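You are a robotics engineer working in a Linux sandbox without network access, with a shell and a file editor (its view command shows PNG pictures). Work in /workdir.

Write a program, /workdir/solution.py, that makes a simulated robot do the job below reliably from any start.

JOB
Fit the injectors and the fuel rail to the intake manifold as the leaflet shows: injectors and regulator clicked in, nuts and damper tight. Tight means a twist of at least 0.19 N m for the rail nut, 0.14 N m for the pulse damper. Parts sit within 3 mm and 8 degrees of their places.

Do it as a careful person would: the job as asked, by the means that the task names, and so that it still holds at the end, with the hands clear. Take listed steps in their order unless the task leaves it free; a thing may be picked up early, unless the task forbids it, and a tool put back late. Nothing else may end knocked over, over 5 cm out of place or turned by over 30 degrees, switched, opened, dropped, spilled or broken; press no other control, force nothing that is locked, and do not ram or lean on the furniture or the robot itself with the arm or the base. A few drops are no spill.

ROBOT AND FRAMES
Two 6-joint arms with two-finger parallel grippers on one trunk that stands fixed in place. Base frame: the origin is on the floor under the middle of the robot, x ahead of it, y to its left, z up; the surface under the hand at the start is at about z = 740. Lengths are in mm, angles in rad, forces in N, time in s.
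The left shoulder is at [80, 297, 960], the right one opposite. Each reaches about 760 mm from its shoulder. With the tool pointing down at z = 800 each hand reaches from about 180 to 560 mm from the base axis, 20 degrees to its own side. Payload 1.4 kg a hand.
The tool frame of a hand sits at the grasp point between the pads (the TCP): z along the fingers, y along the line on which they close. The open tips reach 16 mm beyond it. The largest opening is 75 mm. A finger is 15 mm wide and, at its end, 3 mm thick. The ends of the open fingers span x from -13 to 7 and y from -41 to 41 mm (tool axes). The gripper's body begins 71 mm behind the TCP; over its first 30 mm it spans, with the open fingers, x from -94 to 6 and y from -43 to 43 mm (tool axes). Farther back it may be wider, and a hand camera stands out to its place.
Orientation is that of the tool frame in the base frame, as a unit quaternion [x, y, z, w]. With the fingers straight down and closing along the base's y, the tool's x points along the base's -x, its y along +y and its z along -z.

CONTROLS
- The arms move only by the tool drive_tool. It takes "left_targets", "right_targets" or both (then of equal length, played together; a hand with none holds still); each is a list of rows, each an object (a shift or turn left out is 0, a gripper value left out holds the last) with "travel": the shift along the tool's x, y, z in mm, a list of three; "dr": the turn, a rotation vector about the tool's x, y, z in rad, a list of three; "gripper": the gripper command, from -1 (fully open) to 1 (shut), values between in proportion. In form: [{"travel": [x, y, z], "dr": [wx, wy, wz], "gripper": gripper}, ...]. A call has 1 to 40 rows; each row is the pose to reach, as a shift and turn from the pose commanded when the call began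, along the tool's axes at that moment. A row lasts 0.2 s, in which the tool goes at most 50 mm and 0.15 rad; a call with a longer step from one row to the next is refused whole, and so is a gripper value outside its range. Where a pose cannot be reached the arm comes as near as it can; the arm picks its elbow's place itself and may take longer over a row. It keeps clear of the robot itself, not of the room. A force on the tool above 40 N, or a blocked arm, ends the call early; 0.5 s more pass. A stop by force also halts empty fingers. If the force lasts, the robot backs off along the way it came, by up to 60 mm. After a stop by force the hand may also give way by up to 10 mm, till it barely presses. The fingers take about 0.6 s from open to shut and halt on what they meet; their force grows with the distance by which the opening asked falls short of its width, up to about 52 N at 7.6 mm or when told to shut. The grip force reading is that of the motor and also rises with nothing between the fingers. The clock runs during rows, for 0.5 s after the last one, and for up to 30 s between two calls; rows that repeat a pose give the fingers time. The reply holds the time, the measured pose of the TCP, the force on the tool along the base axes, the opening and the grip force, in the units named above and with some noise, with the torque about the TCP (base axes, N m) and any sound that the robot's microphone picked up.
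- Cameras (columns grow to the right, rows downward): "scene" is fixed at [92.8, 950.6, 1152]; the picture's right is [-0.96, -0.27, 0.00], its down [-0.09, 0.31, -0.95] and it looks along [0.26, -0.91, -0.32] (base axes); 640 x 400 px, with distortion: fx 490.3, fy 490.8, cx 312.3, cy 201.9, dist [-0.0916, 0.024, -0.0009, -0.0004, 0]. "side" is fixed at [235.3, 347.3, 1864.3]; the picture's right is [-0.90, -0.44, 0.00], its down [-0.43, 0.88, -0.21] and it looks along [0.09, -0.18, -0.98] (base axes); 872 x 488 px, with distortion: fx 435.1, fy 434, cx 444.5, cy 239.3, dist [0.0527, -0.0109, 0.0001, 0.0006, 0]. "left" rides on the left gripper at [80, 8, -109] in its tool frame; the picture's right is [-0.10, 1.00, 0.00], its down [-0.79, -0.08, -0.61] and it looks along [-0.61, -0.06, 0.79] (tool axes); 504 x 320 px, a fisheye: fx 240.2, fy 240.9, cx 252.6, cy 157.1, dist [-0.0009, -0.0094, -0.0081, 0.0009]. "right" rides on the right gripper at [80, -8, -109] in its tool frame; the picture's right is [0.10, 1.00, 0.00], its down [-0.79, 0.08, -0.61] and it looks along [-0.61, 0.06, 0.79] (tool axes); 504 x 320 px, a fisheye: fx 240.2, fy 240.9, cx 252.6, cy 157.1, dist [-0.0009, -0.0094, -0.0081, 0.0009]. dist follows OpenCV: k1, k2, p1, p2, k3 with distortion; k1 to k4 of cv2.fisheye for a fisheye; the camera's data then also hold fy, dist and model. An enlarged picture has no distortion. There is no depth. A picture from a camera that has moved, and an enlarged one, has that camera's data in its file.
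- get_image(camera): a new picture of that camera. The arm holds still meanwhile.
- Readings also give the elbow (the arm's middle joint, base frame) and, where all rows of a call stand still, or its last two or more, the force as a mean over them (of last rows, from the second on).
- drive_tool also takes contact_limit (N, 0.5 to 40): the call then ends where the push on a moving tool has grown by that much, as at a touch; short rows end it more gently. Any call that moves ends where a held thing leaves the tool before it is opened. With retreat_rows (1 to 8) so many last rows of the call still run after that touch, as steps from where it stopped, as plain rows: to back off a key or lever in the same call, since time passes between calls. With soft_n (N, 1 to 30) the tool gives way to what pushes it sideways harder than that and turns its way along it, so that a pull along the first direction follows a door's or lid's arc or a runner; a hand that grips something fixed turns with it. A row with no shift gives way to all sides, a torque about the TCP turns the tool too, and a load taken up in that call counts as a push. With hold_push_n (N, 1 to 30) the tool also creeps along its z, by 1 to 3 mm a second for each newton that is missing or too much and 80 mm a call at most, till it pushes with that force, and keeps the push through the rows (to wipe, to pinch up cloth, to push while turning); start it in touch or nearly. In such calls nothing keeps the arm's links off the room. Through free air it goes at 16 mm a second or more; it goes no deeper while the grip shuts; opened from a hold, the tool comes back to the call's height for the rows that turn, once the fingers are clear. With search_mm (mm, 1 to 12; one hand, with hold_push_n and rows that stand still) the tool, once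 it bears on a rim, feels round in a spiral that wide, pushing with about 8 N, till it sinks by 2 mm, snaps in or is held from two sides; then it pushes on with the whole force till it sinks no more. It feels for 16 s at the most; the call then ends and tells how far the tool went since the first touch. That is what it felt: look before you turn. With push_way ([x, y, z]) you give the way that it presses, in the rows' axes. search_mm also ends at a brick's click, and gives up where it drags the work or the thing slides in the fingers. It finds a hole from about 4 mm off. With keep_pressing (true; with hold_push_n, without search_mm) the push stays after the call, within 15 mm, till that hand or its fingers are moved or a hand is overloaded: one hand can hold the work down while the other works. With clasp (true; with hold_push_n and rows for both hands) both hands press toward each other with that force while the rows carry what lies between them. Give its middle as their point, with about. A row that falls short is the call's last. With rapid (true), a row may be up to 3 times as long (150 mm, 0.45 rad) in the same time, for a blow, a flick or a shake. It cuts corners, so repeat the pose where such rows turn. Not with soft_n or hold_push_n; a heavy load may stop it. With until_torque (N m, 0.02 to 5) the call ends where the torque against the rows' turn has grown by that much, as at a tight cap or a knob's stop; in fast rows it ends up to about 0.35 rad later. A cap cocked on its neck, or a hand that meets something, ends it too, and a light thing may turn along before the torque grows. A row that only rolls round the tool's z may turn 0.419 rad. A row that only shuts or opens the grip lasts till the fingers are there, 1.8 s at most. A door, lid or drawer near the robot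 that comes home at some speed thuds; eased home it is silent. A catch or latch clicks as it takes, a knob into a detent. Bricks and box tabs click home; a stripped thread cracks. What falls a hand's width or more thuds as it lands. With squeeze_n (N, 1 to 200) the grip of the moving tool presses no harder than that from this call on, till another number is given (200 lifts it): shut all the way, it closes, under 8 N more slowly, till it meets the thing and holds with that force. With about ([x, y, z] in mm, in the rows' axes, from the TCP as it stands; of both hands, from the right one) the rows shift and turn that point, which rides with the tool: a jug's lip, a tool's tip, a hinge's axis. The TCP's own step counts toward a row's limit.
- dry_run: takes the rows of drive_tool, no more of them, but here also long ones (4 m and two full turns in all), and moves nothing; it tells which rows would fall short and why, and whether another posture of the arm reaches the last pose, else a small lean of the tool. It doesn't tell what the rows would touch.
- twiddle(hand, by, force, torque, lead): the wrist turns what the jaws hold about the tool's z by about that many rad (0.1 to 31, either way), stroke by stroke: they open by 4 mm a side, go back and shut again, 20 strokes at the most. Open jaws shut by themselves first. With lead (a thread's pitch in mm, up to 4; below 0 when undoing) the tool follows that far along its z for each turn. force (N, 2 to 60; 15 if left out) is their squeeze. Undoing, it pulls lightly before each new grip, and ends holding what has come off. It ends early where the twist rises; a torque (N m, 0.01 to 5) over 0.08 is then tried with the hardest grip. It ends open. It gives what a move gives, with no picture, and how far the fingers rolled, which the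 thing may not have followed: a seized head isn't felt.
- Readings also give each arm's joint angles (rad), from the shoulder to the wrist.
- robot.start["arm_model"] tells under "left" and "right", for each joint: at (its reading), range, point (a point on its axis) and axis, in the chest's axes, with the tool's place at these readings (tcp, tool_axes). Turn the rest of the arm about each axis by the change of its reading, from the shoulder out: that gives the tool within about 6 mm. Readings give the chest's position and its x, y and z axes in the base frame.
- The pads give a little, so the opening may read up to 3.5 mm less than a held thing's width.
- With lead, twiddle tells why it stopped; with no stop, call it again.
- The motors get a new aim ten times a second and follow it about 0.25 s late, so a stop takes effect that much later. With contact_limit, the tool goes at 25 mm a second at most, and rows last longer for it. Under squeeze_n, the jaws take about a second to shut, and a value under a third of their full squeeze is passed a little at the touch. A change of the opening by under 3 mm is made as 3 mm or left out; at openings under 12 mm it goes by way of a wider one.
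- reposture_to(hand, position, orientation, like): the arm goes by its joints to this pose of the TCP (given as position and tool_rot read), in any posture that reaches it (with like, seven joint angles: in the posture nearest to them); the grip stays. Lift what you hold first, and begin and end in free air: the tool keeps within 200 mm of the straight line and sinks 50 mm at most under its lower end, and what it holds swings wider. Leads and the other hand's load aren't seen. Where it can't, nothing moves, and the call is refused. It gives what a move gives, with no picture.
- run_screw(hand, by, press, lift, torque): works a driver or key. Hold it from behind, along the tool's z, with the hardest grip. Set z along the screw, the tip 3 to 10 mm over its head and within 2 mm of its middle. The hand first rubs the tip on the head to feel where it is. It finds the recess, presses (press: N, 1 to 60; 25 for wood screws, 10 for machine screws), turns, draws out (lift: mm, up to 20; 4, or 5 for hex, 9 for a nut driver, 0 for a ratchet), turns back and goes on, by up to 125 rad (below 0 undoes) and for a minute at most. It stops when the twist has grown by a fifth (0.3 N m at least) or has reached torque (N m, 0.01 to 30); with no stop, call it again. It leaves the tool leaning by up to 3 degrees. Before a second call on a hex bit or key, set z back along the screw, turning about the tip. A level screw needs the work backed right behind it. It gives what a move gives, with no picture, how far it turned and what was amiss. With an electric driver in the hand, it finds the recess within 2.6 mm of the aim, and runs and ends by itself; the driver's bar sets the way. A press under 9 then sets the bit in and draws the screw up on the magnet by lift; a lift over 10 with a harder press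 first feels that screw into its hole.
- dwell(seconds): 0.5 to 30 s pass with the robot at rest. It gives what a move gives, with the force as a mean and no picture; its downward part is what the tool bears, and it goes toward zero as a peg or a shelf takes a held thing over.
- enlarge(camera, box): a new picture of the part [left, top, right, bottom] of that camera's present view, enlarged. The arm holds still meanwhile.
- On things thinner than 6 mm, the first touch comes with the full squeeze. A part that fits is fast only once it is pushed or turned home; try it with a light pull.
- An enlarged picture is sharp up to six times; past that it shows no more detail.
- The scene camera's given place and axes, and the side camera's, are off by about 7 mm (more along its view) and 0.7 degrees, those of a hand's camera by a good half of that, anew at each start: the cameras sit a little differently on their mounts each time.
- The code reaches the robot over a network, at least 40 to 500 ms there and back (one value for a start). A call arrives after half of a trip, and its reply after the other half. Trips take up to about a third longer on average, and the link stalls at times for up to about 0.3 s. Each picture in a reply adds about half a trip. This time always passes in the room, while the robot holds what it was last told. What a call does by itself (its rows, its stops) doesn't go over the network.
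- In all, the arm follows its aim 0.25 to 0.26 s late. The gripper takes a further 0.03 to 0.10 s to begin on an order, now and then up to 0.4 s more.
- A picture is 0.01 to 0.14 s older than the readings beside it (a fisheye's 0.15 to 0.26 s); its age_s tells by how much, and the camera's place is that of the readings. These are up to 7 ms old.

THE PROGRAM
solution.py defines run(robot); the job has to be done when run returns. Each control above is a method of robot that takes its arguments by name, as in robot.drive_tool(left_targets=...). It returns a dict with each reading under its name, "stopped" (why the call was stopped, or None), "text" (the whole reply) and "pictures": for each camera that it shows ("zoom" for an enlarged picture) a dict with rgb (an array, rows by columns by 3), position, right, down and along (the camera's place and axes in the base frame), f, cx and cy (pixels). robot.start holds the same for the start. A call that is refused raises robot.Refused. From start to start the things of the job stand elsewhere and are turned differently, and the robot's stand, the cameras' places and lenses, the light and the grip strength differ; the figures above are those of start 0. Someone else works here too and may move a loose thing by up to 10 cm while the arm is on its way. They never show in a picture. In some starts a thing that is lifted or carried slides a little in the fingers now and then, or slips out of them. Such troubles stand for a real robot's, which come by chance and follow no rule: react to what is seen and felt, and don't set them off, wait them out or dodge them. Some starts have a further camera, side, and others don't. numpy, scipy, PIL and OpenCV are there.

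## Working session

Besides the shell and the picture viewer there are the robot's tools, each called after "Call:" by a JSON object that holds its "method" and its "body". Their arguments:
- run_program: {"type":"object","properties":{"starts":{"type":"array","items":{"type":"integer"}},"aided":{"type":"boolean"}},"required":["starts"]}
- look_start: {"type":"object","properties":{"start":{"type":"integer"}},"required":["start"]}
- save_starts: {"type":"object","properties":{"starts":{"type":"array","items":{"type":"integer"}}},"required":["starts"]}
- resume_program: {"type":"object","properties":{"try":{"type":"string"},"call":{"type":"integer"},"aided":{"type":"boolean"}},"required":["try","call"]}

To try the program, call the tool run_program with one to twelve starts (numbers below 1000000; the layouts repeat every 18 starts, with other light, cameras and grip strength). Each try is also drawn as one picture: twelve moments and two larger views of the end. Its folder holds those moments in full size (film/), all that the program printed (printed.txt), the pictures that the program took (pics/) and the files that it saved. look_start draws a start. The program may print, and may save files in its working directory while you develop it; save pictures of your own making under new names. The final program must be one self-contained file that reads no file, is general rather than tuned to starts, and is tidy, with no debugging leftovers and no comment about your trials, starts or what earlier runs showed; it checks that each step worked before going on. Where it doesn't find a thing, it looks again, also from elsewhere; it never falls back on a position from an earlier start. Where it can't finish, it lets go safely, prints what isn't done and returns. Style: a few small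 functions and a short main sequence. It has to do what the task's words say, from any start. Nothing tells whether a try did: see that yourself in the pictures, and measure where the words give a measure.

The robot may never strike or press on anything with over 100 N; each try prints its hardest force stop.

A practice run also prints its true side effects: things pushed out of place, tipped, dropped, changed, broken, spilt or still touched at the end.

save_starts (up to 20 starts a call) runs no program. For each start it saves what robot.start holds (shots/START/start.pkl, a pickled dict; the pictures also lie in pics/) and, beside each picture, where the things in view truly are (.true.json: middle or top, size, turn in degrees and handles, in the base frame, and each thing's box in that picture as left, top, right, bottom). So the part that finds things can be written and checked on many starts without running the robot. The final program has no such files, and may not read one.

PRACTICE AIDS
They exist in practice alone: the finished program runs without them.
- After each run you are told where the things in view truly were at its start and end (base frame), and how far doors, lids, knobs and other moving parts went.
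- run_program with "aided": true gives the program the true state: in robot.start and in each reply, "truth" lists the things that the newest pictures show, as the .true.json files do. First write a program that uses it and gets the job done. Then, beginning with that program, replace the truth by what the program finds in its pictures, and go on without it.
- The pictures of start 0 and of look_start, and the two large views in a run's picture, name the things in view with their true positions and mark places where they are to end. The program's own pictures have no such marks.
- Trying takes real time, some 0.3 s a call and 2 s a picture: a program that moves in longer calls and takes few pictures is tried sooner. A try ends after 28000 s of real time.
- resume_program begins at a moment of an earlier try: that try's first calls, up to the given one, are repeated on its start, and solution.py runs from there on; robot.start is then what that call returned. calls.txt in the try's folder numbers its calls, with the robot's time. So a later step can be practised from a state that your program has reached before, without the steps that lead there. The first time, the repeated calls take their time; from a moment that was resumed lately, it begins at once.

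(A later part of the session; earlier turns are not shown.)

```bash
cd /workdir && cat src/i_plan.py src/j_handle.py
```

```text
# ---------------------------------------------------------------- choosing grips

BACK, SLACK, LIFT = 40.0, 14.0, 30.0
PASSING, SHIFTING, NEVER = 4.0, 100.0, np.inf
WAYS = spun(16)[:, :3, 0]


@functools.lru_cache(maxsize=None)
def hand_shape(width):
    """The hand with its fingers anywhere between gripping a width and standing open round it."""
    return Shape(*fingers(width), *fingers(width + SLACK / 2)[:4], *fingers(width + SLACK), *HAND_BODY)


@functools.lru_cache(maxsize=None)
def grasps(kind, shallow=False):
    """The tool's poses, in a thing's frame, in which the fingers can grip it, and the widths that they grip.

    Shallow grasps come in finer steps, and their fingertips reach only just past the thing's spine.
    """
    tilts = np.arange(-20, 21, 2 - shallow) * 0.15 if kind.sides > 1 or shallow else np.arange(-1, 10) * 0.15
    sides, tools, widths = spun(48 if shallow and kind.sides > 4 else kind.sides), [], []
    for (height, width), side, tilt in itertools.product(kind.stations, sides, tilts):
        out = shallow * np.sign(tilt) * (5.5 * abs(np.sin(tilt)) + 6 * abs(np.cos(tilt)) - 3.5)
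        tool = kind.spine @ side @ pose([-out, 0, height], DOWN @ turn(-Y * tilt)) @ pose(-PINCH)
        if hand_shape(width).distance(apply(inverse(tool), kind.skin), 1).min() > -0.4:
            tools.append(tool)
            widths.append(width)
    return np.array(tools), np.array(widths, float)


def strain(arm, *stages):
    """What it costs the arm to take the tool through some poses, or through many alternatives."""
    ease = np.min([arm.leeway(arm.angles(tools)) for tools in stages], 0)
    return np.where(ease > 0.05, 0.12 / np.maximum(ease, 0.05), NEVER) + arm.shyness(stages[0])


def effort(arm, thing, tools, widths, lift):
    """What it costs to grip or let go of a resting thing, for each of many poses of the tool."""
    stages = [tools, tools @ pose(-Z * BACK), shifted(tools, Z * lift)]
    cost, widths = strain(arm, *stages), np.broadcast_to(widths, tools.shape[:-2])
    solids, room = obstacles(arm, thing, False), np.full(cost.shape, 25.0)
    for width in np.unique(widths):
        for stage, gap in zip([tools] + stages, np.round([width, width + SLACK, width + SLACK, width])):
            live = (cost < NEVER) & (widths == width) & (room > -1)
            if live.any():
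                room[live] = np.minimum(room[live], room_for(arm, arm.angles(stage[live]), gap, solids))
    lean = np.arccos(np.clip(-tools[..., 2, 2], -1, 1))
    return np.where(room > -1, cost + 5 / (np.maximum(room, -1) + 2) + lean ** 2, NEVER)


@functools.lru_cache(maxsize=None)
def meeting_poses():
    """Poses in the air between the arms, in which a thing's middle may change hands."""
    chance = np.random.default_rng(0)
    return pose(chance.uniform([300, -70, 930], [480, 70, 1080], (1200, 3)), Rotation.random(1200, chance).as_matrix())


def meeting_strain(arm, tools):
    """The strain of an arm that meets the other one; it keeps high and to its own side."""
    rear = apply(tools, [[-43, 0, -195], [90, 0, -120]])
    fine = (rear[..., 2].min(-1) > TABLE + 200) & (rear[..., 0, 1] * arm.sign > 40)
    cost = np.full(fine.shape, NEVER)
    cost[fine] = strain(arm, tools[fine], tools[fine] @ pose(-Z * BACK))
    return cost


def handovers(arm, kind, grasp, width):
    """For each grasp of the other arm, the cost of taking over a thing that is held so, and the thing's pose."""
    tools, widths = grasps(kind)
    places = meeting_poses() @ pose(-kind.shape.middle)
    giving = meeting_strain(arm, places @ grasp)
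    best = np.argsort(giving)[:150]
    costs = giving[best, None] + meeting_strain(arm.other, places[best, None] @ tools)
    cost = costs.min(0) + PASSING
    for taken in np.unique(widths):
        live = (cost < NEVER) & (widths == taken)
        for gap in (taken, taken + SLACK):
            hand, needs = hand_points(gap)
            if live.any():
                room = clearance(apply(tools[live], hand), needs, [(hand_shape(width), grasp)], floor=-np.inf)
                cost[live] += np.where(room > 2, 4 / np.maximum(room, 2), NEVER)
            live &= cost < NEVER
    return cost, places[best[costs.argmin(0)]]


def free_spots(bench, thing):
    """Places before the manifold, or on it, where a small thing can stand for the other arm to take."""
    points = apply(bench.manifold.at, grid(range(-150, 1, 15), range(-176, 177, 22), [400]))
    ring = (thing.shape.high[0] + 3) * spun(8)[:, :3, 0]
    levels = ground(bench.things, points[:, None] + ring).reshape(len(points), -1)
    points[:, 2] = levels.max(1)
    others = [(other.shape, other.at) for other in bench.things if other is not thing]
    room = clearance(points[:, None] + grid([0], [0], [30, 60]), 0.0, others, 30)
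    cost = np.abs(points[:, 1]) / 50 + points[:, 0] / 100 - room / 4
    return pose([points[i] for i in np.argsort(cost) if np.ptp(levels[i]) < 1 and room[i] > 20][:6])


class Plan:
    """The cheapest ways to bring a thing to one of some seats: at once, or by way of the other hand.

    A thing that is to be screwed on needs a grip that can turn it by a sweep.
    """

    def __init__(self, bench, thing, seats, lift, sweep=0.0):
        self.bench, self.thing, self.kind, self.lift, self.sweep = bench, thing, thing.kind, lift, sweep
        self.seats = (seats[:, None] @ (spun(24) if len(self.kind.twins) == 6 else self.kind.twins)).reshape(-1, 4, 4)
        self.tools, self.widths = grasps(self.kind)
        self.finish = {arm: self.finishing(arm, self.tools, self.widths).min(0) for arm in bench.arms}
        self.value = dict(self.finish)
        for arm in bench.arms:
            for i in np.argsort(self.finish[arm])[:3]:
                if self.kind.sides > 1 and self.finish[arm][i] < NEVER:
                    further = self.finish[arm][i] + handovers(arm, self.kind, self.tools[i], self.widths[i])[0]
                    self.value[arm.other] = np.minimum(self.value[arm.other], further)

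    def finishing(self, arm, tools, widths):
        """For each seat and grasp, the cost of fitting the thing. A soft wrist pushes best from straight over it."""
        costs = [effort(arm, self.thing, (self.seats @ upright(0 * Z, -a))[:, None] @ tools, widths, self.lift)
                 for a in np.unique([0, self.sweep])]
        wrists = apply(self.seats[:, None] @ tools, [-TCP - 35 * Z])[..., 0, :] - self.seats[:, None, :3, 3]
        return np.max(costs, 0) + (np.arccos(unit(wrists)[..., 2]) / 0.36) ** 3

    def stands(self):
        """Poses in which the thing can be set down, and the cost of going on from there."""
        stands = (free_spots(self.bench, self.thing)[:, None] @ self.kind.twins)
        tools = stands[:, :, None] @ self.tools
        return stands, np.min([effort(arm, self.thing, tools, self.widths, LIFT) + self.finish[arm]
                               for arm in self.bench.arms], (0, 2, 3))

    def passing(self, arm, grasp, width):
        """The cheapest way to a new grip: its cost, the thing's pose, and the other arm's grasp if it takes over."""
        if self.kind.sides > 1:
            cost, places = handovers(arm, self.kind, grasp, width)
            i = (cost + self.value[arm.other]).argmin()
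            return cost[i] + self.value[arm.other][i], places[i], i
        stands, onward = self.stands
        cost = effort(arm, self.thing, stands @ grasp, width, LIFT) + onward[:, None] + PASSING
        return cost.min(), stands.reshape(-1, 4, 4)[cost.argmin()], None

    def pick(self, thing, shallow=False):
        """The cheapest way to take up a thing, if only to shift it: its cost, the arm, the grasp and its width."""
        (tools, widths), options, best = grasps(self.kind, shallow), [], (NEVER, None, None, None)
        for arm in self.bench.arms:
            cost = effort(arm, thing, thing.at @ self.kind.twins[:, None] @ tools, widths, LIFT) + 10 * shallow
            options += [(cost[twin, i], SHIFTING if shallow else min(self.finish[arm][i], SHIFTING), arm, twin, i)
                        for i, twin in enumerate(cost.argmin(0)) if cost[twin, i] < NEVER]
        least = PASSING + min(value.min() for value in self.value.values())
        options.sort(key=lambda option: option[0] + min(option[1], least))
        for count, (cost, onward, arm, twin, i) in enumerate(options):
            if least < min(onward, best[0] - cost) and count < (12 if best[0] < SHIFTING else 40):
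                onward = min(onward, self.passing(arm, tools[i], widths[i])[0])
            if cost + onward < best[0]:
                best = cost + onward, arm, self.kind.twins[twin] @ tools[i], widths[i]
        return best if options or shallow else self.pick(thing, True)


def contacts(thing):
    """The ways to shift a thing, each with points behind it from which to push, and how far it is from there."""
    points, gaps = apply(thing.at, thing.kind.skin), np.arange(0, 100, 2.0)
    for way, share in itertools.product(WAYS, (0.3, 0.6)):
        start = thing.middle + way * (((points - thing.middle) @ way).min() - 11)
        start[2] = points[:, 2].min() + share * np.ptp(points[:, 2])
        yield way, start, gaps[np.argmax(thing.shape.distance(apply(inverse(thing.at), start + np.outer(gaps, way))) < 4)]


def poking_poses(arm, point):
    """Poses in which the end of the shut fingers, or the foot of what they hold, reaches down to a point."""
    yaw, tilt, roll = grid(np.arange(-0.9, 1, 0.18), np.arange(0, 1.3, 0.1), np.arange(-2, 2.1, 0.2)).T
    rots = turns(Z, yaw + np.arctan2(*(point - arm.shoulder[:3, 3])[1::-1])) @ DOWN @ turns(-Y, tilt) @ turns(Z, roll)
    corners = apply(pose(rot=rots), [arm.load.hold[:3, 3]] if arm.load else grid([-5, 7], [-2.9, 2.9], [15.5]))
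    lower = corners[..., 2] < corners[..., 2].min(1, keepdims=True) + 3
    return pose(point - (corners * lower[..., None]).sum(1) / lower.sum(1, keepdims=True), rots)


def tightness(arm, tools, cost, but):
    """What it costs to have the shut hand in those of many poses whose cost so far is finite."""
    room, gap = np.full(len(tools), -np.inf), arm.gap * bool(arm.load)
    if (live := cost < NEVER).any():
        room[live] = room_for(arm, arm.angles(tools[live]), gap, obstacles(arm, but, False), arm.load)
    return np.maximum(cost, np.where(room > -1, 30 / (np.maximum(room, -1) + 2), NEVER) + strain(arm, tools))


def outlook(arm, thing, shift):
    """The cost of gripping a thing after a shift; high where that only makes it freer or nearer, none where it is blocked."""
    (tools, widths), skin, solids = grasps(thing.kind), apply(thing.at, thing.kind.skin), obstacles(arm, thing, False)
    before, after = clearance(np.array([skin, skin + shift]), 0.0, solids, 0, -np.inf)
    if after < before - 0.7 or not lies_within(arm.things, skin + shift, INNER_TABLE).all():
        return None
    before, after = clearance(thing.middle + 25 * Z + np.array([[0 * Z], [shift]]), 0.0, solids, 60, -np.inf)
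    gain = shift @ unit(arm.shoulder[:3, 3] - thing.middle) + after - before
    gripping = effort(arm, thing, shifted(thing.at, shift) @ thing.kind.twins[:, None] @ tools, widths, LIFT).min()
    return min(gripping, 80 - gain / 3 if gain > 15 else NEVER)


def best_shove(arm, thing):
    """The cheapest shove to where a thing can be gripped: its cost, the tool's pose at the start, and its shift."""
    best = NEVER, None, None
    for way, start, gap in contacts(thing):
        hands, outlooks = poking_poses(arm, start), [NEVER] * 2
        cost = tightness(arm, shifted(hands, Z * LIFT), tightness(arm, hands, strain(arm, hands), None), None)
        hands, cost = hands[np.argsort(cost)[:100]], np.sort(cost)[:100]
        for length in range(12, 170, 12):
            cost = tightness(arm, shifted(hands, way * length), cost, thing)
            if cost.min() >= best[0] or (after := outlook(arm, thing, way * max(length - gap, 0))) is None:
                break
            outlooks.append(after)
            total = cost + np.abs(hands[:, :3, 0] @ way) + length / 100 + np.minimum(outlooks[-3:], after + 20).mean()
            if length > gap + 10 and total.min() < best[0]:
                best = total.min(), hands[total.argmin()], way * length
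    return best


# ---------------------------------------------------------------- taking and carrying

def pictures_of(arm, thing):
    arm.rest()
    if thing.kind is RAIL:
        return [arm.picture(), arm.picture(thing.middle, 150)]
    return [arm.picture(thing.middle, 2 * thing.shape.reach + 35)]


def look(arm, thing, doubt):
    """Measures a thing that the hand is about to grip, and which is in doubt by so many mm."""
    views, before, middle = pictures_of(arm, thing), thing.at, thing.middle
    slack = 0.05 if thing.arm or thing.kind in LEANING else 0.012
    quality, at = refine(views, thing, [doubt] * 3 + [slack, slack, 0.06], [2 * doubt, doubt, 1.2])
    for size, shift in itertools.product((1.5, 4), grid([-1, 1], [-1, 1], [0])):
        if quality < SEEN + 0.05 or size < 2 and quality < SEEN + 0.1:
            thing.put(shifted(before, shift * size * doubt))
            quality, at = max((quality, at), refine(views, thing, [doubt] * 3 + [0.08] * 3, [3 * doubt, doubt, 1.2]),
                              key=lambda found: found[0])
    seen = quality > SEEN - 0.1 + 0.007 * np.clip(norm(apply(at, thing.shape.middle) - middle) - 5, 0, 20)
    thing.put(at if seen else before)
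    if not seen:
        raise Lost(thing)


def grip(arm, thing, grasp, width):
    """Shuts the fingers on a thing, looking at it on the way in."""
    arm.jaws(width + SLACK)
    move(arm, thing.at @ grasp @ pose(-Z * BACK))
    for doubt, back in ((4, 14), (1.5, 0)):
        look(arm, thing, doubt)
        if room_for(arm, arm.angles(thing.at @ grasp)[None], arm.gap, obstacles(arm, thing, False)) < -7:
            raise Trouble(f"there is no room to grip the {thing.kind.name} so")
        arm.slide(thing.at @ grasp @ pose(-Z * back), 0.5, 0.8)
    arm.jaws(0, thing.kind.squeeze)
    if arm.gap > width + 3:
        arm.jaws(width + SLACK)
        arm.slide(arm.at @ pose(-Z * 3))
        arm.jaws(0, thing.kind.squeeze)
    if not -5 < arm.gap - width < 3:
        raise Trouble(f"the {thing.kind.name} does not change hands") if thing.arm else Lost(thing, "is not in the grip")


def take(arm, thing, grasp, width):
    thing.arm, thing.hold, arm.load, arm.width = arm, inverse(grasp), thing, width


def ease_off(arm):
    arm.push(1)
    arm.drive([arm.angles(shifted(arm.at, Z * 1.5))] * 2)


def let_go(arm, width, rest=None):
    """Opens the fingers and draws the hand back. What it held stays where it is, or comes to a known rest."""
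    if arm.load and arm.load.arm is arm:
        arm.load.rest, arm.load.arm = arm.load.at if rest is None else rest, None
    arm.load = None
    arm.jaws(width + SLACK)
    ways = np.array([arm.at @ pose(-Z * BACK), shifted(arm.at, Z * BACK)])
    back, up = room_for(arm, arm.angles(ways), arm.gap, obstacles(arm))
    arm.slide(ways[int(back < min(up - 3, -3))], 0.6)


def check_hold(arm):
    """Measures how the thing sits in the fingers. From this one side, its distance is hard to tell."""
    thing, views = arm.load, pictures_of(arm, arm.load)
    (axes, spread), before = play_of(thing), thing.hold
    found = [refine(views, thing, np.multiply(spread, [0.3, 0.3, 0.3, 1, 1, 1]), [5, 2.5, 1], thing.at @ axes)]
    if found[0][0] < SEEN and arm.gap > 3:
        for slip in np.random.default_rng(0).normal(0, spread, (14, 6)) * [2, 0, 2, 0, 4, 1]:
            thing.hold = before @ nudged(axes, slip) @ inverse(axes)
            quality, at = refine(views, thing, spread, [8, 4, 2, 1], thing.at @ axes)
            found.append((quality - 0.05, at))
    quality, at = max(found, key=lambda pair: pair[0])
    thing.hold = inverse(arm.at) @ at
    if arm.gap < 3 or quality < 0.25:
        thing.hold = before
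        raise Lost(thing)
    return quality


def lift(arm):
    arm.slide(shifted(arm.at, Z * (LIFT + arm.load.sunk)), 0.4)
    arm.load.sunk = 0.0


def pick_up(arm, thing, grasp, width):
    park(arm.other)
    grip(arm, thing, grasp, width)
    take(arm, thing, grasp, width)
    lift(arm)
    check_hold(arm)


def hand_over(arm, place, grasp, width):
    thing = arm.load
    park(arm.other)
    move(arm, place @ inverse(thing.hold))
    check_hold(arm)
    grip(arm.other, thing, grasp, width)
    take(arm.other, thing, grasp, width)
    let_go(arm, arm.width)
    park(arm)
    check_hold(arm.other)


def feet(kind, at):
    """The lowest points on a thing's upright axes."""
    points = PORTS if kind is RAIL else np.zeros((1, 3))
    return apply(at, points + Z * kind.shape.high[2] * (at[2, 2] < 0))


def marks_on(thing, at):
    """The points of a thing that are to be looked at closely, and how wide."""
    return apply(at, STUDS + Z * 20 if thing.kind is RAIL else [thing.shape.middle]), min(2 * thing.shape.reach + 50, 190)


def watch(arm, point, thing, tried):
    """Takes the other hand's camera to a side of a thing that has not been tried. Returns the arms that see the thing."""
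    if not go_and_see(arm.other, point, 260, 0.55, [(arm.at @ arm.mount)[:3, 3], *tried[-2:]], thing):
        return [arm]
    tried.append((arm.other.at @ arm.other.mount)[:3, 3])
    return [arm, arm.other]


def check_seal(thing, views):
    """Makes sure that the seal under an injector is still in its port."""
    for seal in thing.arm.things if thing.kind is INJECTOR and len(views) > 1 else ():
        if seal.kind is SEAL and seal.fitted and norm(seal.middle - thing.at[:3, 3]) < 35:
            quality = refine(views, seal, [1, 1, 1, 0.1, 0.1, 0.01], [3, 1.5, 1], play=0.5)[0]
            if quality < 0.4 and tint(views, seal, seal.at) < 0.55:
                seal.fitted = False
                raise Lost(seal, "has left its port")


def sight_load(eyes, marks, size, tried):
    """Measures the first arm's load and the manifold together. Returns the arms that have seen them."""
    arm, thing = eyes[0], eyes[0].load
    for _ in range(3):
        views = [view for one in eyes for view in pictures(one, marks, size)]
        if measure(views, thing) < 0.38:
            check_hold(arm)
            eyes = watch(arm, marks.mean(0), thing, tried)
        elif thing.kind.sides > 4 and abs(twist := twist_of(views, thing)) > 0.05:
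            thing.hold = thing.hold @ upright(0 * Z, twist)
        else:
            check_seal(thing, [view for view in views if view.model != "fisheye"])
            return eyes
    raise Lost(thing)


def line_up(arm, seat, entry, within, host, aside=0 * Z, tried=None):
    """Brings the held thing to just over where it enters its seat on a host. Returns the seat as it has been measured."""
    thing, kind, spot, tried = arm.load, arm.load.kind, apply(inverse(host.at), seat[:3, 3]), [] if tried is None else tried
    (marks, size), height = marks_on(thing, shifted(seat, Z * entry)), 18 if kind is RAIL else 10
    park(arm.other)
    move(arm, shifted(seat, Z * (entry + height + 16)) @ inverse(thing.hold))
    arm.slide(shifted(seat, Z * (entry + height)) @ inverse(thing.hold), 0.5)
    eyes = watch(arm, np.mean([*feet(kind, seat) + Z * entry, *marks], 0), thing, tried)
    for count in range(12):
        expected = feet(kind, thing.at)
        eyes = sight_load(eyes, marks, size, tried)
        seat = pose(apply(host.at, spot), seat[:3, :3])
        off = feet(kind, thing.at) - feet(kind, seat) - aside
        true = norm(difference(seat, thing.at)[3:]) < 0.05 + 0.005 * count and np.ptp(off[:, 2]) < 3
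        if height < 8 and norm(off[:, :2], axis=1).max() < within + 0.1 * count and true:
            park(arm.other)
            return seat
        height = np.clip(1.5 + norm(feet(kind, thing.at) - expected, axis=1).max(), 2.5, height)
        arm.slide(shifted(seat, Z * (entry + height) + aside) @ inverse(thing.hold), 0.5, 0.5)
    raise Trouble(f"the {kind.name} does not come to rest over its place")


def set_down(arm, place):
    line_up(arm, place, 0, 2, arm.things[0])
    arm.push(4, 2)
    ease_off(arm)
    let_go(arm, arm.width)


def shove(arm, thing):
    """Shifts a thing that cannot be gripped where it lies, with the shut fingers or with what they hold."""
    cost, tool, shift = best_shove(arm, thing)
    if cost == NEVER or thing.at[2, 2] > 0.9 and ground(arm.things, thing.middle) > TABLE + 10:
        raise Lost(thing, "is out of reach")
    planned = thing.middle
    park(arm.other)
    arm.jaws(0)
    move(arm, shifted(tool, Z * LIFT))
    with contextlib.suppress(Lost):
        look(arm, thing, 4)
    arm.slide(shifted(tool, thing.middle - planned), 0.5, 1)
    arm.slide(shifted(arm.at, shift), 0.15)
    arm.mishaps.append(tool)
    thing.rest = shifted(thing.rest, 0.7 * shift)
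    arm.slide(shifted(arm.at, Z * (LIFT + 20)), 0.5)
    raise Lost(thing, "has been shifted")


def take_easiest(bench, plan, things):
    """Picks up one of the things, first those that lie by the seats. One injector serves to rake in another."""
    ways = {thing: plan.pick(thing) for thing in things}
    easy = [thing for thing in things if ways[thing][0] < NEVER]
    for hard in [thing for thing in things if thing not in easy][:1]:
        if not easy:
            shove(bench.nearest_arms(hard.middle)[0], hard)
        if hard.kind is INJECTOR:
            arm, _ = fetch(bench, easy, shifted(spun(8), hard.middle + 30 * Z), 0)
            return shove(arm, hard) if plan.pick(hard)[0] == NEVER else arm
    thing = min(easy, key=lambda one: ways[one][0] + 3 * min(norm(plan.seats[:, :3, 3] - one.middle, axis=1).min(), 100))
    pick_up(ways[thing][1], thing, *ways[thing][2:])
    return thing.arm


def fetch(bench, things, seats, entry, sweep=0.0):
    """Gets one of the things into a hand that can fit it to one of the seats. Returns that arm and that seat."""
    plan = Plan(bench, things[0], seats, entry + 20, sweep)
    for _ in range(7):
        arm = next((thing.arm for thing in things if thing.arm), None) or take_easiest(bench, plan, things)
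        plan.thing, things, grasp = arm.load, [arm.load], inverse(arm.load.hold)
        costs = plan.finishing(arm, grasp[None], arm.width)[:, 0]
        onward, place, taking = plan.passing(arm, grasp, arm.width) if costs.min() > PASSING else (NEVER, None, None)
        if costs.min() < onward:
            return arm, plan.seats[costs.argmin()]
        if onward == NEVER:
            break
        if taking is None:
            set_down(arm, place)
        else:
            hand_over(arm, place, plan.tools[taking], plan.widths[taking])
    raise Lost(things[0], "cannot be brought to its place as it lies")
```

```bash
cd /workdir && cat src/k_screw.py src/l_job.py src/m_main.py
```

```text
# ---------------------------------------------------------------- screwing

LEAD, SIXTH = 1.25 / (2 * np.pi), np.pi / 3
ON_THREAD = [0.3, 0.3, 0.5, 0.02, 0.02, 0.1]


def best_strokes(arm, thing):
    """How well the arm can turn a thing on its thread, in which grasp, and the yaws at which a stroke begins and ends."""
    tools, yaws = grasps(thing.kind)[0], -np.arange(36) * SIXTH / 4
    leans = np.arccos(-tools[:, 2, 2])
    tools = shifted(tools, np.outer(6 * np.sin(leans) + 5.5 * np.cos(leans) - 5.5, Z))
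    q = arm.angles(pose(thing.at[:3, 3] - 6 * Z, turns(Z, yaws))[:, None] @ tools)
    ease, best = arm.leeway(q), (-np.inf,)
    ease[ease > 0.07] *= room_for(arm, q[ease > 0.07], arm.gap, obstacles(arm, thing, False)) > -4
    for steps in (12, 8, 4):
        runs = np.lib.stride_tricks.sliding_window_view(ease, steps + 1, axis=0).min(-1)
        merit = np.where(runs > 0.07, np.minimum(runs, 0.25) - leans ** 2 + 0.05 * steps, -np.inf)
        first, grasp = np.unravel_index(merit.argmax(), merit.shape)
        best = max(best, (merit.max(), tools[grasp], yaws[first], yaws[first + steps]), key=lambda way: way[0])
    return best


def swing(arm, thing, grasp, by, pace, sink=0.0, **options):
    """Turns the hand clockwise round a thing's upright axis; tells whether it was stopped."""
    yaw, shares = yaw_of(arm.at @ inverse(grasp)), np.linspace(0, 1, int(abs(by) / pace) + 2)[1:]
    places = pose(thing.at[:3, 3] - np.outer(shares, Z * sink), turns(Z, yaw - by * shares))
    return arm.drive(arm.angles(places @ grasp), **options)


def tighten(arm, thing, torque, room):
    """Turns on in small steps, by some room at most, till the twist is a torque. Returns the greatest twist."""
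    gap, twists = arm.gap, [0]
    while len(twists) < room / 0.03 and max(twists) < torque and arm.gap < gap + 1:
        arm.drive(arm.angles(turned(arm.at, -Z * 0.03, thing.at[:3, 3])[None].repeat(3, 0)))
        twists.append(arm.moment[2])
    return max(twists)


def screw_down(bench, thing, torque):
    """Screws a thing that has caught its thread down, stroke by stroke, till it is tight. Returns the arm."""
    (merit, *stroke), arm = max(((best_strokes(arm, thing), arm) for arm in bench.arms), key=lambda way: way[0][0])
    if merit == -np.inf:
        raise Trouble(f"there is no room to turn the {thing.kind.name}")
    (grasp, first, last), width = stroke, thing.kind.stations[0][1]
    seat, idle, unseen_turn = thing.seat, [0.05], np.inf
    park(arm.other)
    for count in range(60):
        start = first - (first - yaw_of(thing.at) + 0.1) % SIXTH + 0.1 if thing.kind is NUT else first
        arm.jaws(width + SLACK)
        if count:
            swing(arm, thing, grasp, -2 - wrap(start - yaw_of(arm.at @ inverse(grasp)) - 2), 0.25, rapid=True)
        else:
            move(arm, upright(thing.at[:3, 3], start) @ grasp @ pose(-Z * 20))
        if unseen_turn > 12:
            height = thing.at[2, 3]
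            unseen_turn = 0 if measure(pictures(arm, [thing.middle], 70), thing, ON_THREAD) > 0.38 else 10
            thing.rest = upright([*seat[:2, 3], height], start)
        arm.slide(upright(thing.at[:3, 3], start) @ grasp, 0.5)
        arm.jaws(0)
        pace = 0.09 if thing.at[2, 3] - seat[2, 3] < 1.2 else 0.14
        stopped = swing(arm, thing, grasp, start - last, pace, 0.8, until_torque=0.6 * torque)
        left = wrap(yaw_of(arm.at @ inverse(grasp)) - last - 2) + 2
        needed = np.median(idle) + torque + 0.05
        tight = stopped and tighten(arm, thing, needed + 0.09, min(left + 0.1, 0.7)) > needed
        gone, unseen_turn = start - last - left, unseen_turn + start - last - left
        thing.rest = upright([*seat[:2, 3], max(thing.at[2, 3] - LEAD * gone, seat[2, 3])], yaw_of(arm.at @ inverse(grasp)))
        if tight:
            let_go(arm, width)
            thing.seat = upright(seat[:3, 3], yaw_of(thing.at))
            return arm
        idle += [] if stopped else [arm.moment[2]]
    raise Trouble(f"the {thing.kind.name} does not come tight")


# ---------------------------------------------------------------- the job

class Step:
    """A step of the leaflet: a kind of part and its seats on the manifold or the rail.

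    The part enters its seat at a height over it, must be within some mm there and goes in to a depth, under a push.
    Then it may have to be pressed till it clicks, or be screwed down a length of thread to a torque.
    """

    def __init__(self, kind, host, seats, entry, within, depth=2.5, push=0.0, clicks=False, thread=0.0, torque=0.0):
        self.kind, self.host, self.seats, self.entry, self.within, self.depth = kind, host, seats, entry, within, depth
        self.push, self.clicks, self.thread, self.torque = push, clicks, thread, torque
        self.lead = 0.8 * within * (kind is not RAIL)

    def open_seats(self, bench):
        host = bench.all(self.host)[0].at
        seats = pose(apply(host, self.seats[:, :3, 3]), self.seats[:, :3, :3])
        taken = [thing.at[:2, 3] for thing in bench.all(self.kind) if thing.fitted]
        return seats[[all(norm(seat[:2, 3] - place) > 10 for place in taken) for seat in seats]]


STEPS = [Step(SEAL, MANIFOLD, pose(PORTS + Z * PORT_FLOOR), 4.5, 0.6, push=4),
         Step(INJECTOR, MANIFOLD, pose(PORTS + Z * 36), 19.5, 1.0, push=6, clicks=True),
         Step(SPACER, MANIFOLD, pose(STUDS + Z * BOSS_TOP), 51, 0.8, push=4),
         Step(RAIL, MANIFOLD, pose([Z * RAIL_SEAT]), 17.5, 0.8, 10.5),
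         Step(NUT, MANIFOLD, pose(STUDS + Z * 137.8), 10.2, 0.6, 8.4, thread=7.4, torque=0.19),
         Step(REGULATOR, RAIL, upright([SOCKET + Z * 36.2], -np.pi / 2), 8.8, 0.7, push=9, clicks=True),
         Step(DAMPER, RAIL, pose([NIPPLE + Z * 37.8]), 9.2, 0.6, 7.4, thread=4.2, torque=0.14)]


def enter(arm, step, seat, host):
    """Lowers the held part into its seat, or starts it on its thread. Returns the seat as it has been measured.

    A soft wrist gives way under a push and lets the part slide from under it, so the part starts on the wrist's side.
    """
    thing, tried = arm.load, []
    wrist = apply(seat @ inverse(thing.hold), -TCP - 35 * Z) - seat[:3, 3]
    inward = wrist * [1, 1, 0] / max(norm(wrist[:2]), 0.4 * wrist[2])
    for along, across in ((1, 0), (2, 0), (1, 1), (1, -1), (0, 0)):
        aside = step.lead * (along * inward + across * np.cross(Z, unit(inward)))
        seat = line_up(arm, seat, step.entry, step.within, host, aside, tried)
        if lower(arm, step, seat) and (not step.thread or start_thread(arm)):
            return seat
        arm.push(1)
        arm.jaws(0, thing.kind.squeeze)
        arm.slide(shifted(arm.at, Z * (step.entry + 10 - rise(thing, seat))), 0.4)
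    raise Trouble(f"the {step.kind.name} does not go into its seat")


def lower(arm, step, seat):
    """Pushes the held part down, and harder only once it is in; tells whether it has gone all the way.

    The rail goes on in a soft grip, as a firm one would lever the injectors out of their clicks.
    """
    thing, force = arm.load, 3 if step.kind is RAIL else 4
    if step.kind is RAIL:
        arm.jaws(0, 5)
    arm.push(force, (rise(thing, seat) - step.depth + 3) / force + 1)
    for _ in range(3 if step.push else 0):
        before = rise(thing, seat)
        if before > step.depth and slide_of(thing, seat) > 2.5:
            break
        arm.press(feet(thing.kind, thing.at).mean(0), step.push)
        arm.push(3, max(rise(thing, seat), 3) / 3)
        if not step.depth < rise(thing, seat) < before - 1.5:
            break
    return rise(thing, seat) < step.depth and slide_of(thing, seat) < 9


def start_thread(arm):
    """Turns the held part by a sixth under a light push; tells whether it then holds against a light pull."""
    thing = arm.load
    swing(arm, thing, inverse(upright(thing.at[:3, 3], yaw_of(thing.at))) @ arm.at, SIXTH, 0.1,
          hold_push_n=4, push_way=(-arm.at[2, :3]).tolist())
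    height = thing.at[2, 3]
    arm.push(-3, 3)
    return thing.at[2, 3] - height < 9


def click_in(arm):
    for force in (23, 30, 33):
        if not arm.clicked():
            arm.press(arm.load.at[:3, 3], force)
    if not arm.clicked():
        raise Trouble(f"the {arm.load.kind.name} does not click in")


def rise(thing, seat):
    return (feet(thing.kind, thing.at) - feet(thing.kind, seat))[:, 2].mean()


def slide_of(thing, seat):
    return norm((feet(thing.kind, thing.at) - feet(thing.kind, seat)).mean(0)[:2])


def is_seated(arm, thing):
    """Looks with both hands' cameras whether a part that the arm has let go sits in its seat."""
    thing.rest, tried = thing.seat, []
    marks, size = marks_on(thing, thing.seat)
    for attempt in range(3):
        slack = (0.1 + 0.1 * attempt) * min(1, 30 / thing.shape.reach)
        eyes = watch(arm.other if attempt == 1 else arm, marks.mean(0), thing, tried)
        views = [view for one in eyes for view in pictures(one, marks, size)]
        if measure(views, thing, [2, 2, 3, slack, slack, slack / 2], 0.6) > 0.38:
            off = feet(thing.kind, thing.at) - feet(thing.kind, thing.seat)
            return (np.abs(off) < [4, 4, 2.6]).all() and angle(thing.at[:3, 2], thing.seat[:3, 2]) < 0.1
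    raise Lost(thing)


def press_flat(arm, thing, over):
    """From a pose over it, presses with both fingertips on a ring that sits askew, a little toward its high side."""
    park(arm.other)
    move(arm, over)
    up = thing.at[:3, 2] * np.sign(thing.at[2, 2])
    point = thing.middle + up * thing.shape.middle[2] - 3 * unit(up * [1, 1, 0])
    tips = apply(arm.at, [[-5, 0, 15.5], [7, 0, 15.5]])
    lowest = tips[0] + (tips[1] - tips[0]) * np.clip(0.5 + (tips[0, 2] - tips[1, 2]) / 3, 0, 1)
    arm.jaws(13)
    arm.slide(shifted(arm.at, point + 4 * Z - lowest), 0.5, 0.8)
    arm.push(3, 2)
    arm.press(point, 9)
    arm.push(1)
    arm.slide(arm.at @ pose(-Z * BACK), 0.6)
    arm.jaws(40)


def insert(bench, step):
    """Fetches a part, puts it into its seat or onto its thread, and lets go. Returns the arm and the part."""
    loose = [thing for thing in bench.all(step.kind) if not thing.fitted]
    seats = shifted(step.open_seats(bench), Z * step.thread)
    arm, seat = fetch(bench, loose, seats, step.entry - step.thread, SIXTH * bool(step.thread))
    thing = arm.load
    note_pops(bench)
    thing.seat = enter(arm, step, shifted(seat, -Z * step.thread), bench.all(step.host)[0])
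    thing.sunk, thing.caught = step.entry, bool(step.thread)
    if step.clicks:
        click_in(arm)
    ease_off(arm)
    let_go(arm, arm.width, upright(thing.seat[:3, 3] + Z * step.thread, yaw_of(thing.at)) if step.thread else None)
    return arm, thing


def fit_part(bench, step):
    """Fits one part and checks that it sits."""
    begun = [(None, thing) for thing in bench.all(step.kind) if thing.caught and not thing.fitted]
    arm, thing = begun[0] if begun else insert(bench, step)
    if step.thread:
        arm = screw_down(bench, thing, step.torque)
    over = arm.at
    for _ in range(3):
        thing.fitted = is_seated(arm, thing) or step.clicks
        if thing.fitted or step.kind is not SEAL or slide_of(thing, thing.seat) > 5:
            break
        press_flat(arm, thing, over)
    if not thing.fitted:
        raise Trouble(f"the {step.kind.name} does not sit in its place")
    if step.kind is INJECTOR:
        thing.rest = upright(thing.seat[:3, 3], yaw_of(thing.at))


def note_pops(bench):
    """A pop tells that the part nearest to the hand has come out of its click: it has to be fitted again."""
    covered = any(rail.fitted for rail in bench.all(RAIL))
    for arm in bench.arms:
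        clicked = [thing for thing in bench.all(REGULATOR if covered else INJECTOR) if thing.sunk]
        for (sound, place), (following, _) in itertools.pairwise(arm.sounds + [(None, None)]):
            if sound == "pop" and following != "snap" and clicked:
                nearest = min(clicked, key=lambda thing: norm(thing.middle - place))
                nearest.fitted &= bool(norm(nearest.middle - place) > 120)
        arm.sounds.clear()


def laying_poses(bench, arm):
    """The tool's poses that have its load just over a free part of the table, and how far that is from lying at rest."""
    thing, (yaw, tilt) = arm.load, grid(np.arange(12) * np.pi / 6, np.arange(-0.6, 1, 0.15)).T
    hands = pose(rot=turns(Z, yaw) @ DOWN @ turns(-Y, tilt))
    skin, rises = apply(hands @ thing.hold, thing.kind.skin), (hands[:, None] @ thing.hold @ thing.kind.twins)[..., 2, 2]
    hands[:, :3, 3] = Z * 12 - np.c_[skin.mean(1)[:, :2], skin[..., 2].min(1)]
    leans = np.abs(np.arcsin(np.clip(rises, -1, 1)) - np.arcsin(thing.kind.rests[0][2, 2])).min(1)
    places = apply(bench.manifold.at, grid(range(-160, 100, 35), range(-420, 421, 35), [0]))
    places = places[clearance(places[:, None] + 12 * Z, 0.0, obstacles(arm, other=False), floor=-np.inf) > 20]
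    return (pose(places)[:, None] @ hands).reshape(-1, 4, 4), np.tile(leans, len(places))


def put_away(bench, arm):
    """Lays what the hand holds on a free part of the table."""
    thing, (tools, leans) = arm.load, laying_poses(bench, arm)
    cost = effort(arm, thing, tools, round(arm.gap), LIFT) + np.abs(tools[:, 1, 3]) / 400 + 8 * leans
    skin = apply(tools[cost < NEVER] @ thing.hold, thing.kind.skin)
    room = clearance(skin, 0.0, obstacles(arm, other=False), 70, -np.inf)
    cost[cost < NEVER] += np.where(room > 3, 60 / np.maximum(room, 3), NEVER)
    if cost.min() == NEVER:
        raise Trouble(f"there is no room to lay the {thing.kind.name} down")
    park(arm.other)
    move(arm, tools[cost.argmin()])
    arm.push(3, 6)
    ease_off(arm)
    let_go(arm, arm.gap)


def recover(bench, trouble):
    """Frees the hands after a trouble. A thing that is lost is forgotten, but for where it was seen last."""
    lost = trouble.thing if isinstance(trouble, Lost) else None
    for arm in sorted(bench.arms, key=lambda arm: bool(arm.load)):
        arm.rest()
        if arm.load and arm.gap < 3:
            lost, arm.load.rest, arm.load.arm, arm.load = arm.load, arm.load.at, None, None
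        if norm(arm.at[:3, 3] - home(arm)[:3, 3]) > 30:
            arm.mishaps.append(arm.at)
            with contextlib.suppress(Trouble):
                lift(arm) if arm.load and arm.load.arm is arm else let_go(arm, arm.gap - SLACK * (not arm.shut))
    for arm in bench.arms * 2:
        with contextlib.suppress(Trouble):
            park(arm)
    if lost and lost.arm:
        put_away(bench, lost.arm)
    if lost in bench.things and not lost.fitted and not lost.caught:
        bench.things.remove(lost)
        bench.lost.append(lost)
        bench.last_seen[lost.kind] = lost.middle


def steps_left(bench):
    note_pops(bench)
    return [step for step in STEPS if sum(thing.fitted for thing in bench.all(step.kind)) < len(step.seats)]


def fit_next(bench):
    """Fits the next part, once the hands are free for it and all such parts are known."""
    for step in steps_left(bench)[:1]:
        for arm in bench.arms:
            if arm.load and arm.load.kind is not step.kind:
                put_away(bench, arm)
        missing = step.kind in bench.last_seen or all(thing.fitted for thing in bench.all(step.kind))
        if missing and not any(arm.load for arm in bench.arms):
            look_for(bench, step.kind, bench.last_seen.pop(step.kind, None))
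        fit_part(bench, step)


def persist(bench, action):
    """Does an action, and tries it again after a trouble till there have been too many of them."""
    troubles = []
    while sum(trouble.weight for trouble in troubles) < 10:
        try:
            if troubles:
                recover(bench, troubles[-1])
            return action(bench)
        except Trouble as trouble:
            print(f"Trouble: {trouble}.")
            troubles.append(trouble)
    raise troubles[-1]


def work(bench):
    for _ in range(30):
        persist(bench, fit_next)


def clear_hands(bench):
    for arm in bench.arms:
        with contextlib.suppress(Trouble, arm.robot.Refused):
            if arm.load:
                put_away(bench, arm)
            park(arm)


def run(robot):
    bench = Bench(robot)
    try:
        persist(bench, get_bearings)
        persist(bench, survey)
        work(bench)
    except (Trouble, robot.Refused) as trouble:
        print(f"Stopped: {trouble}.")
    clear_hands(bench)
    left = ", ".join(step.kind.name for step in steps_left(bench))
    print(f"Not done: {left}." if left else "All parts are fitted.")
```

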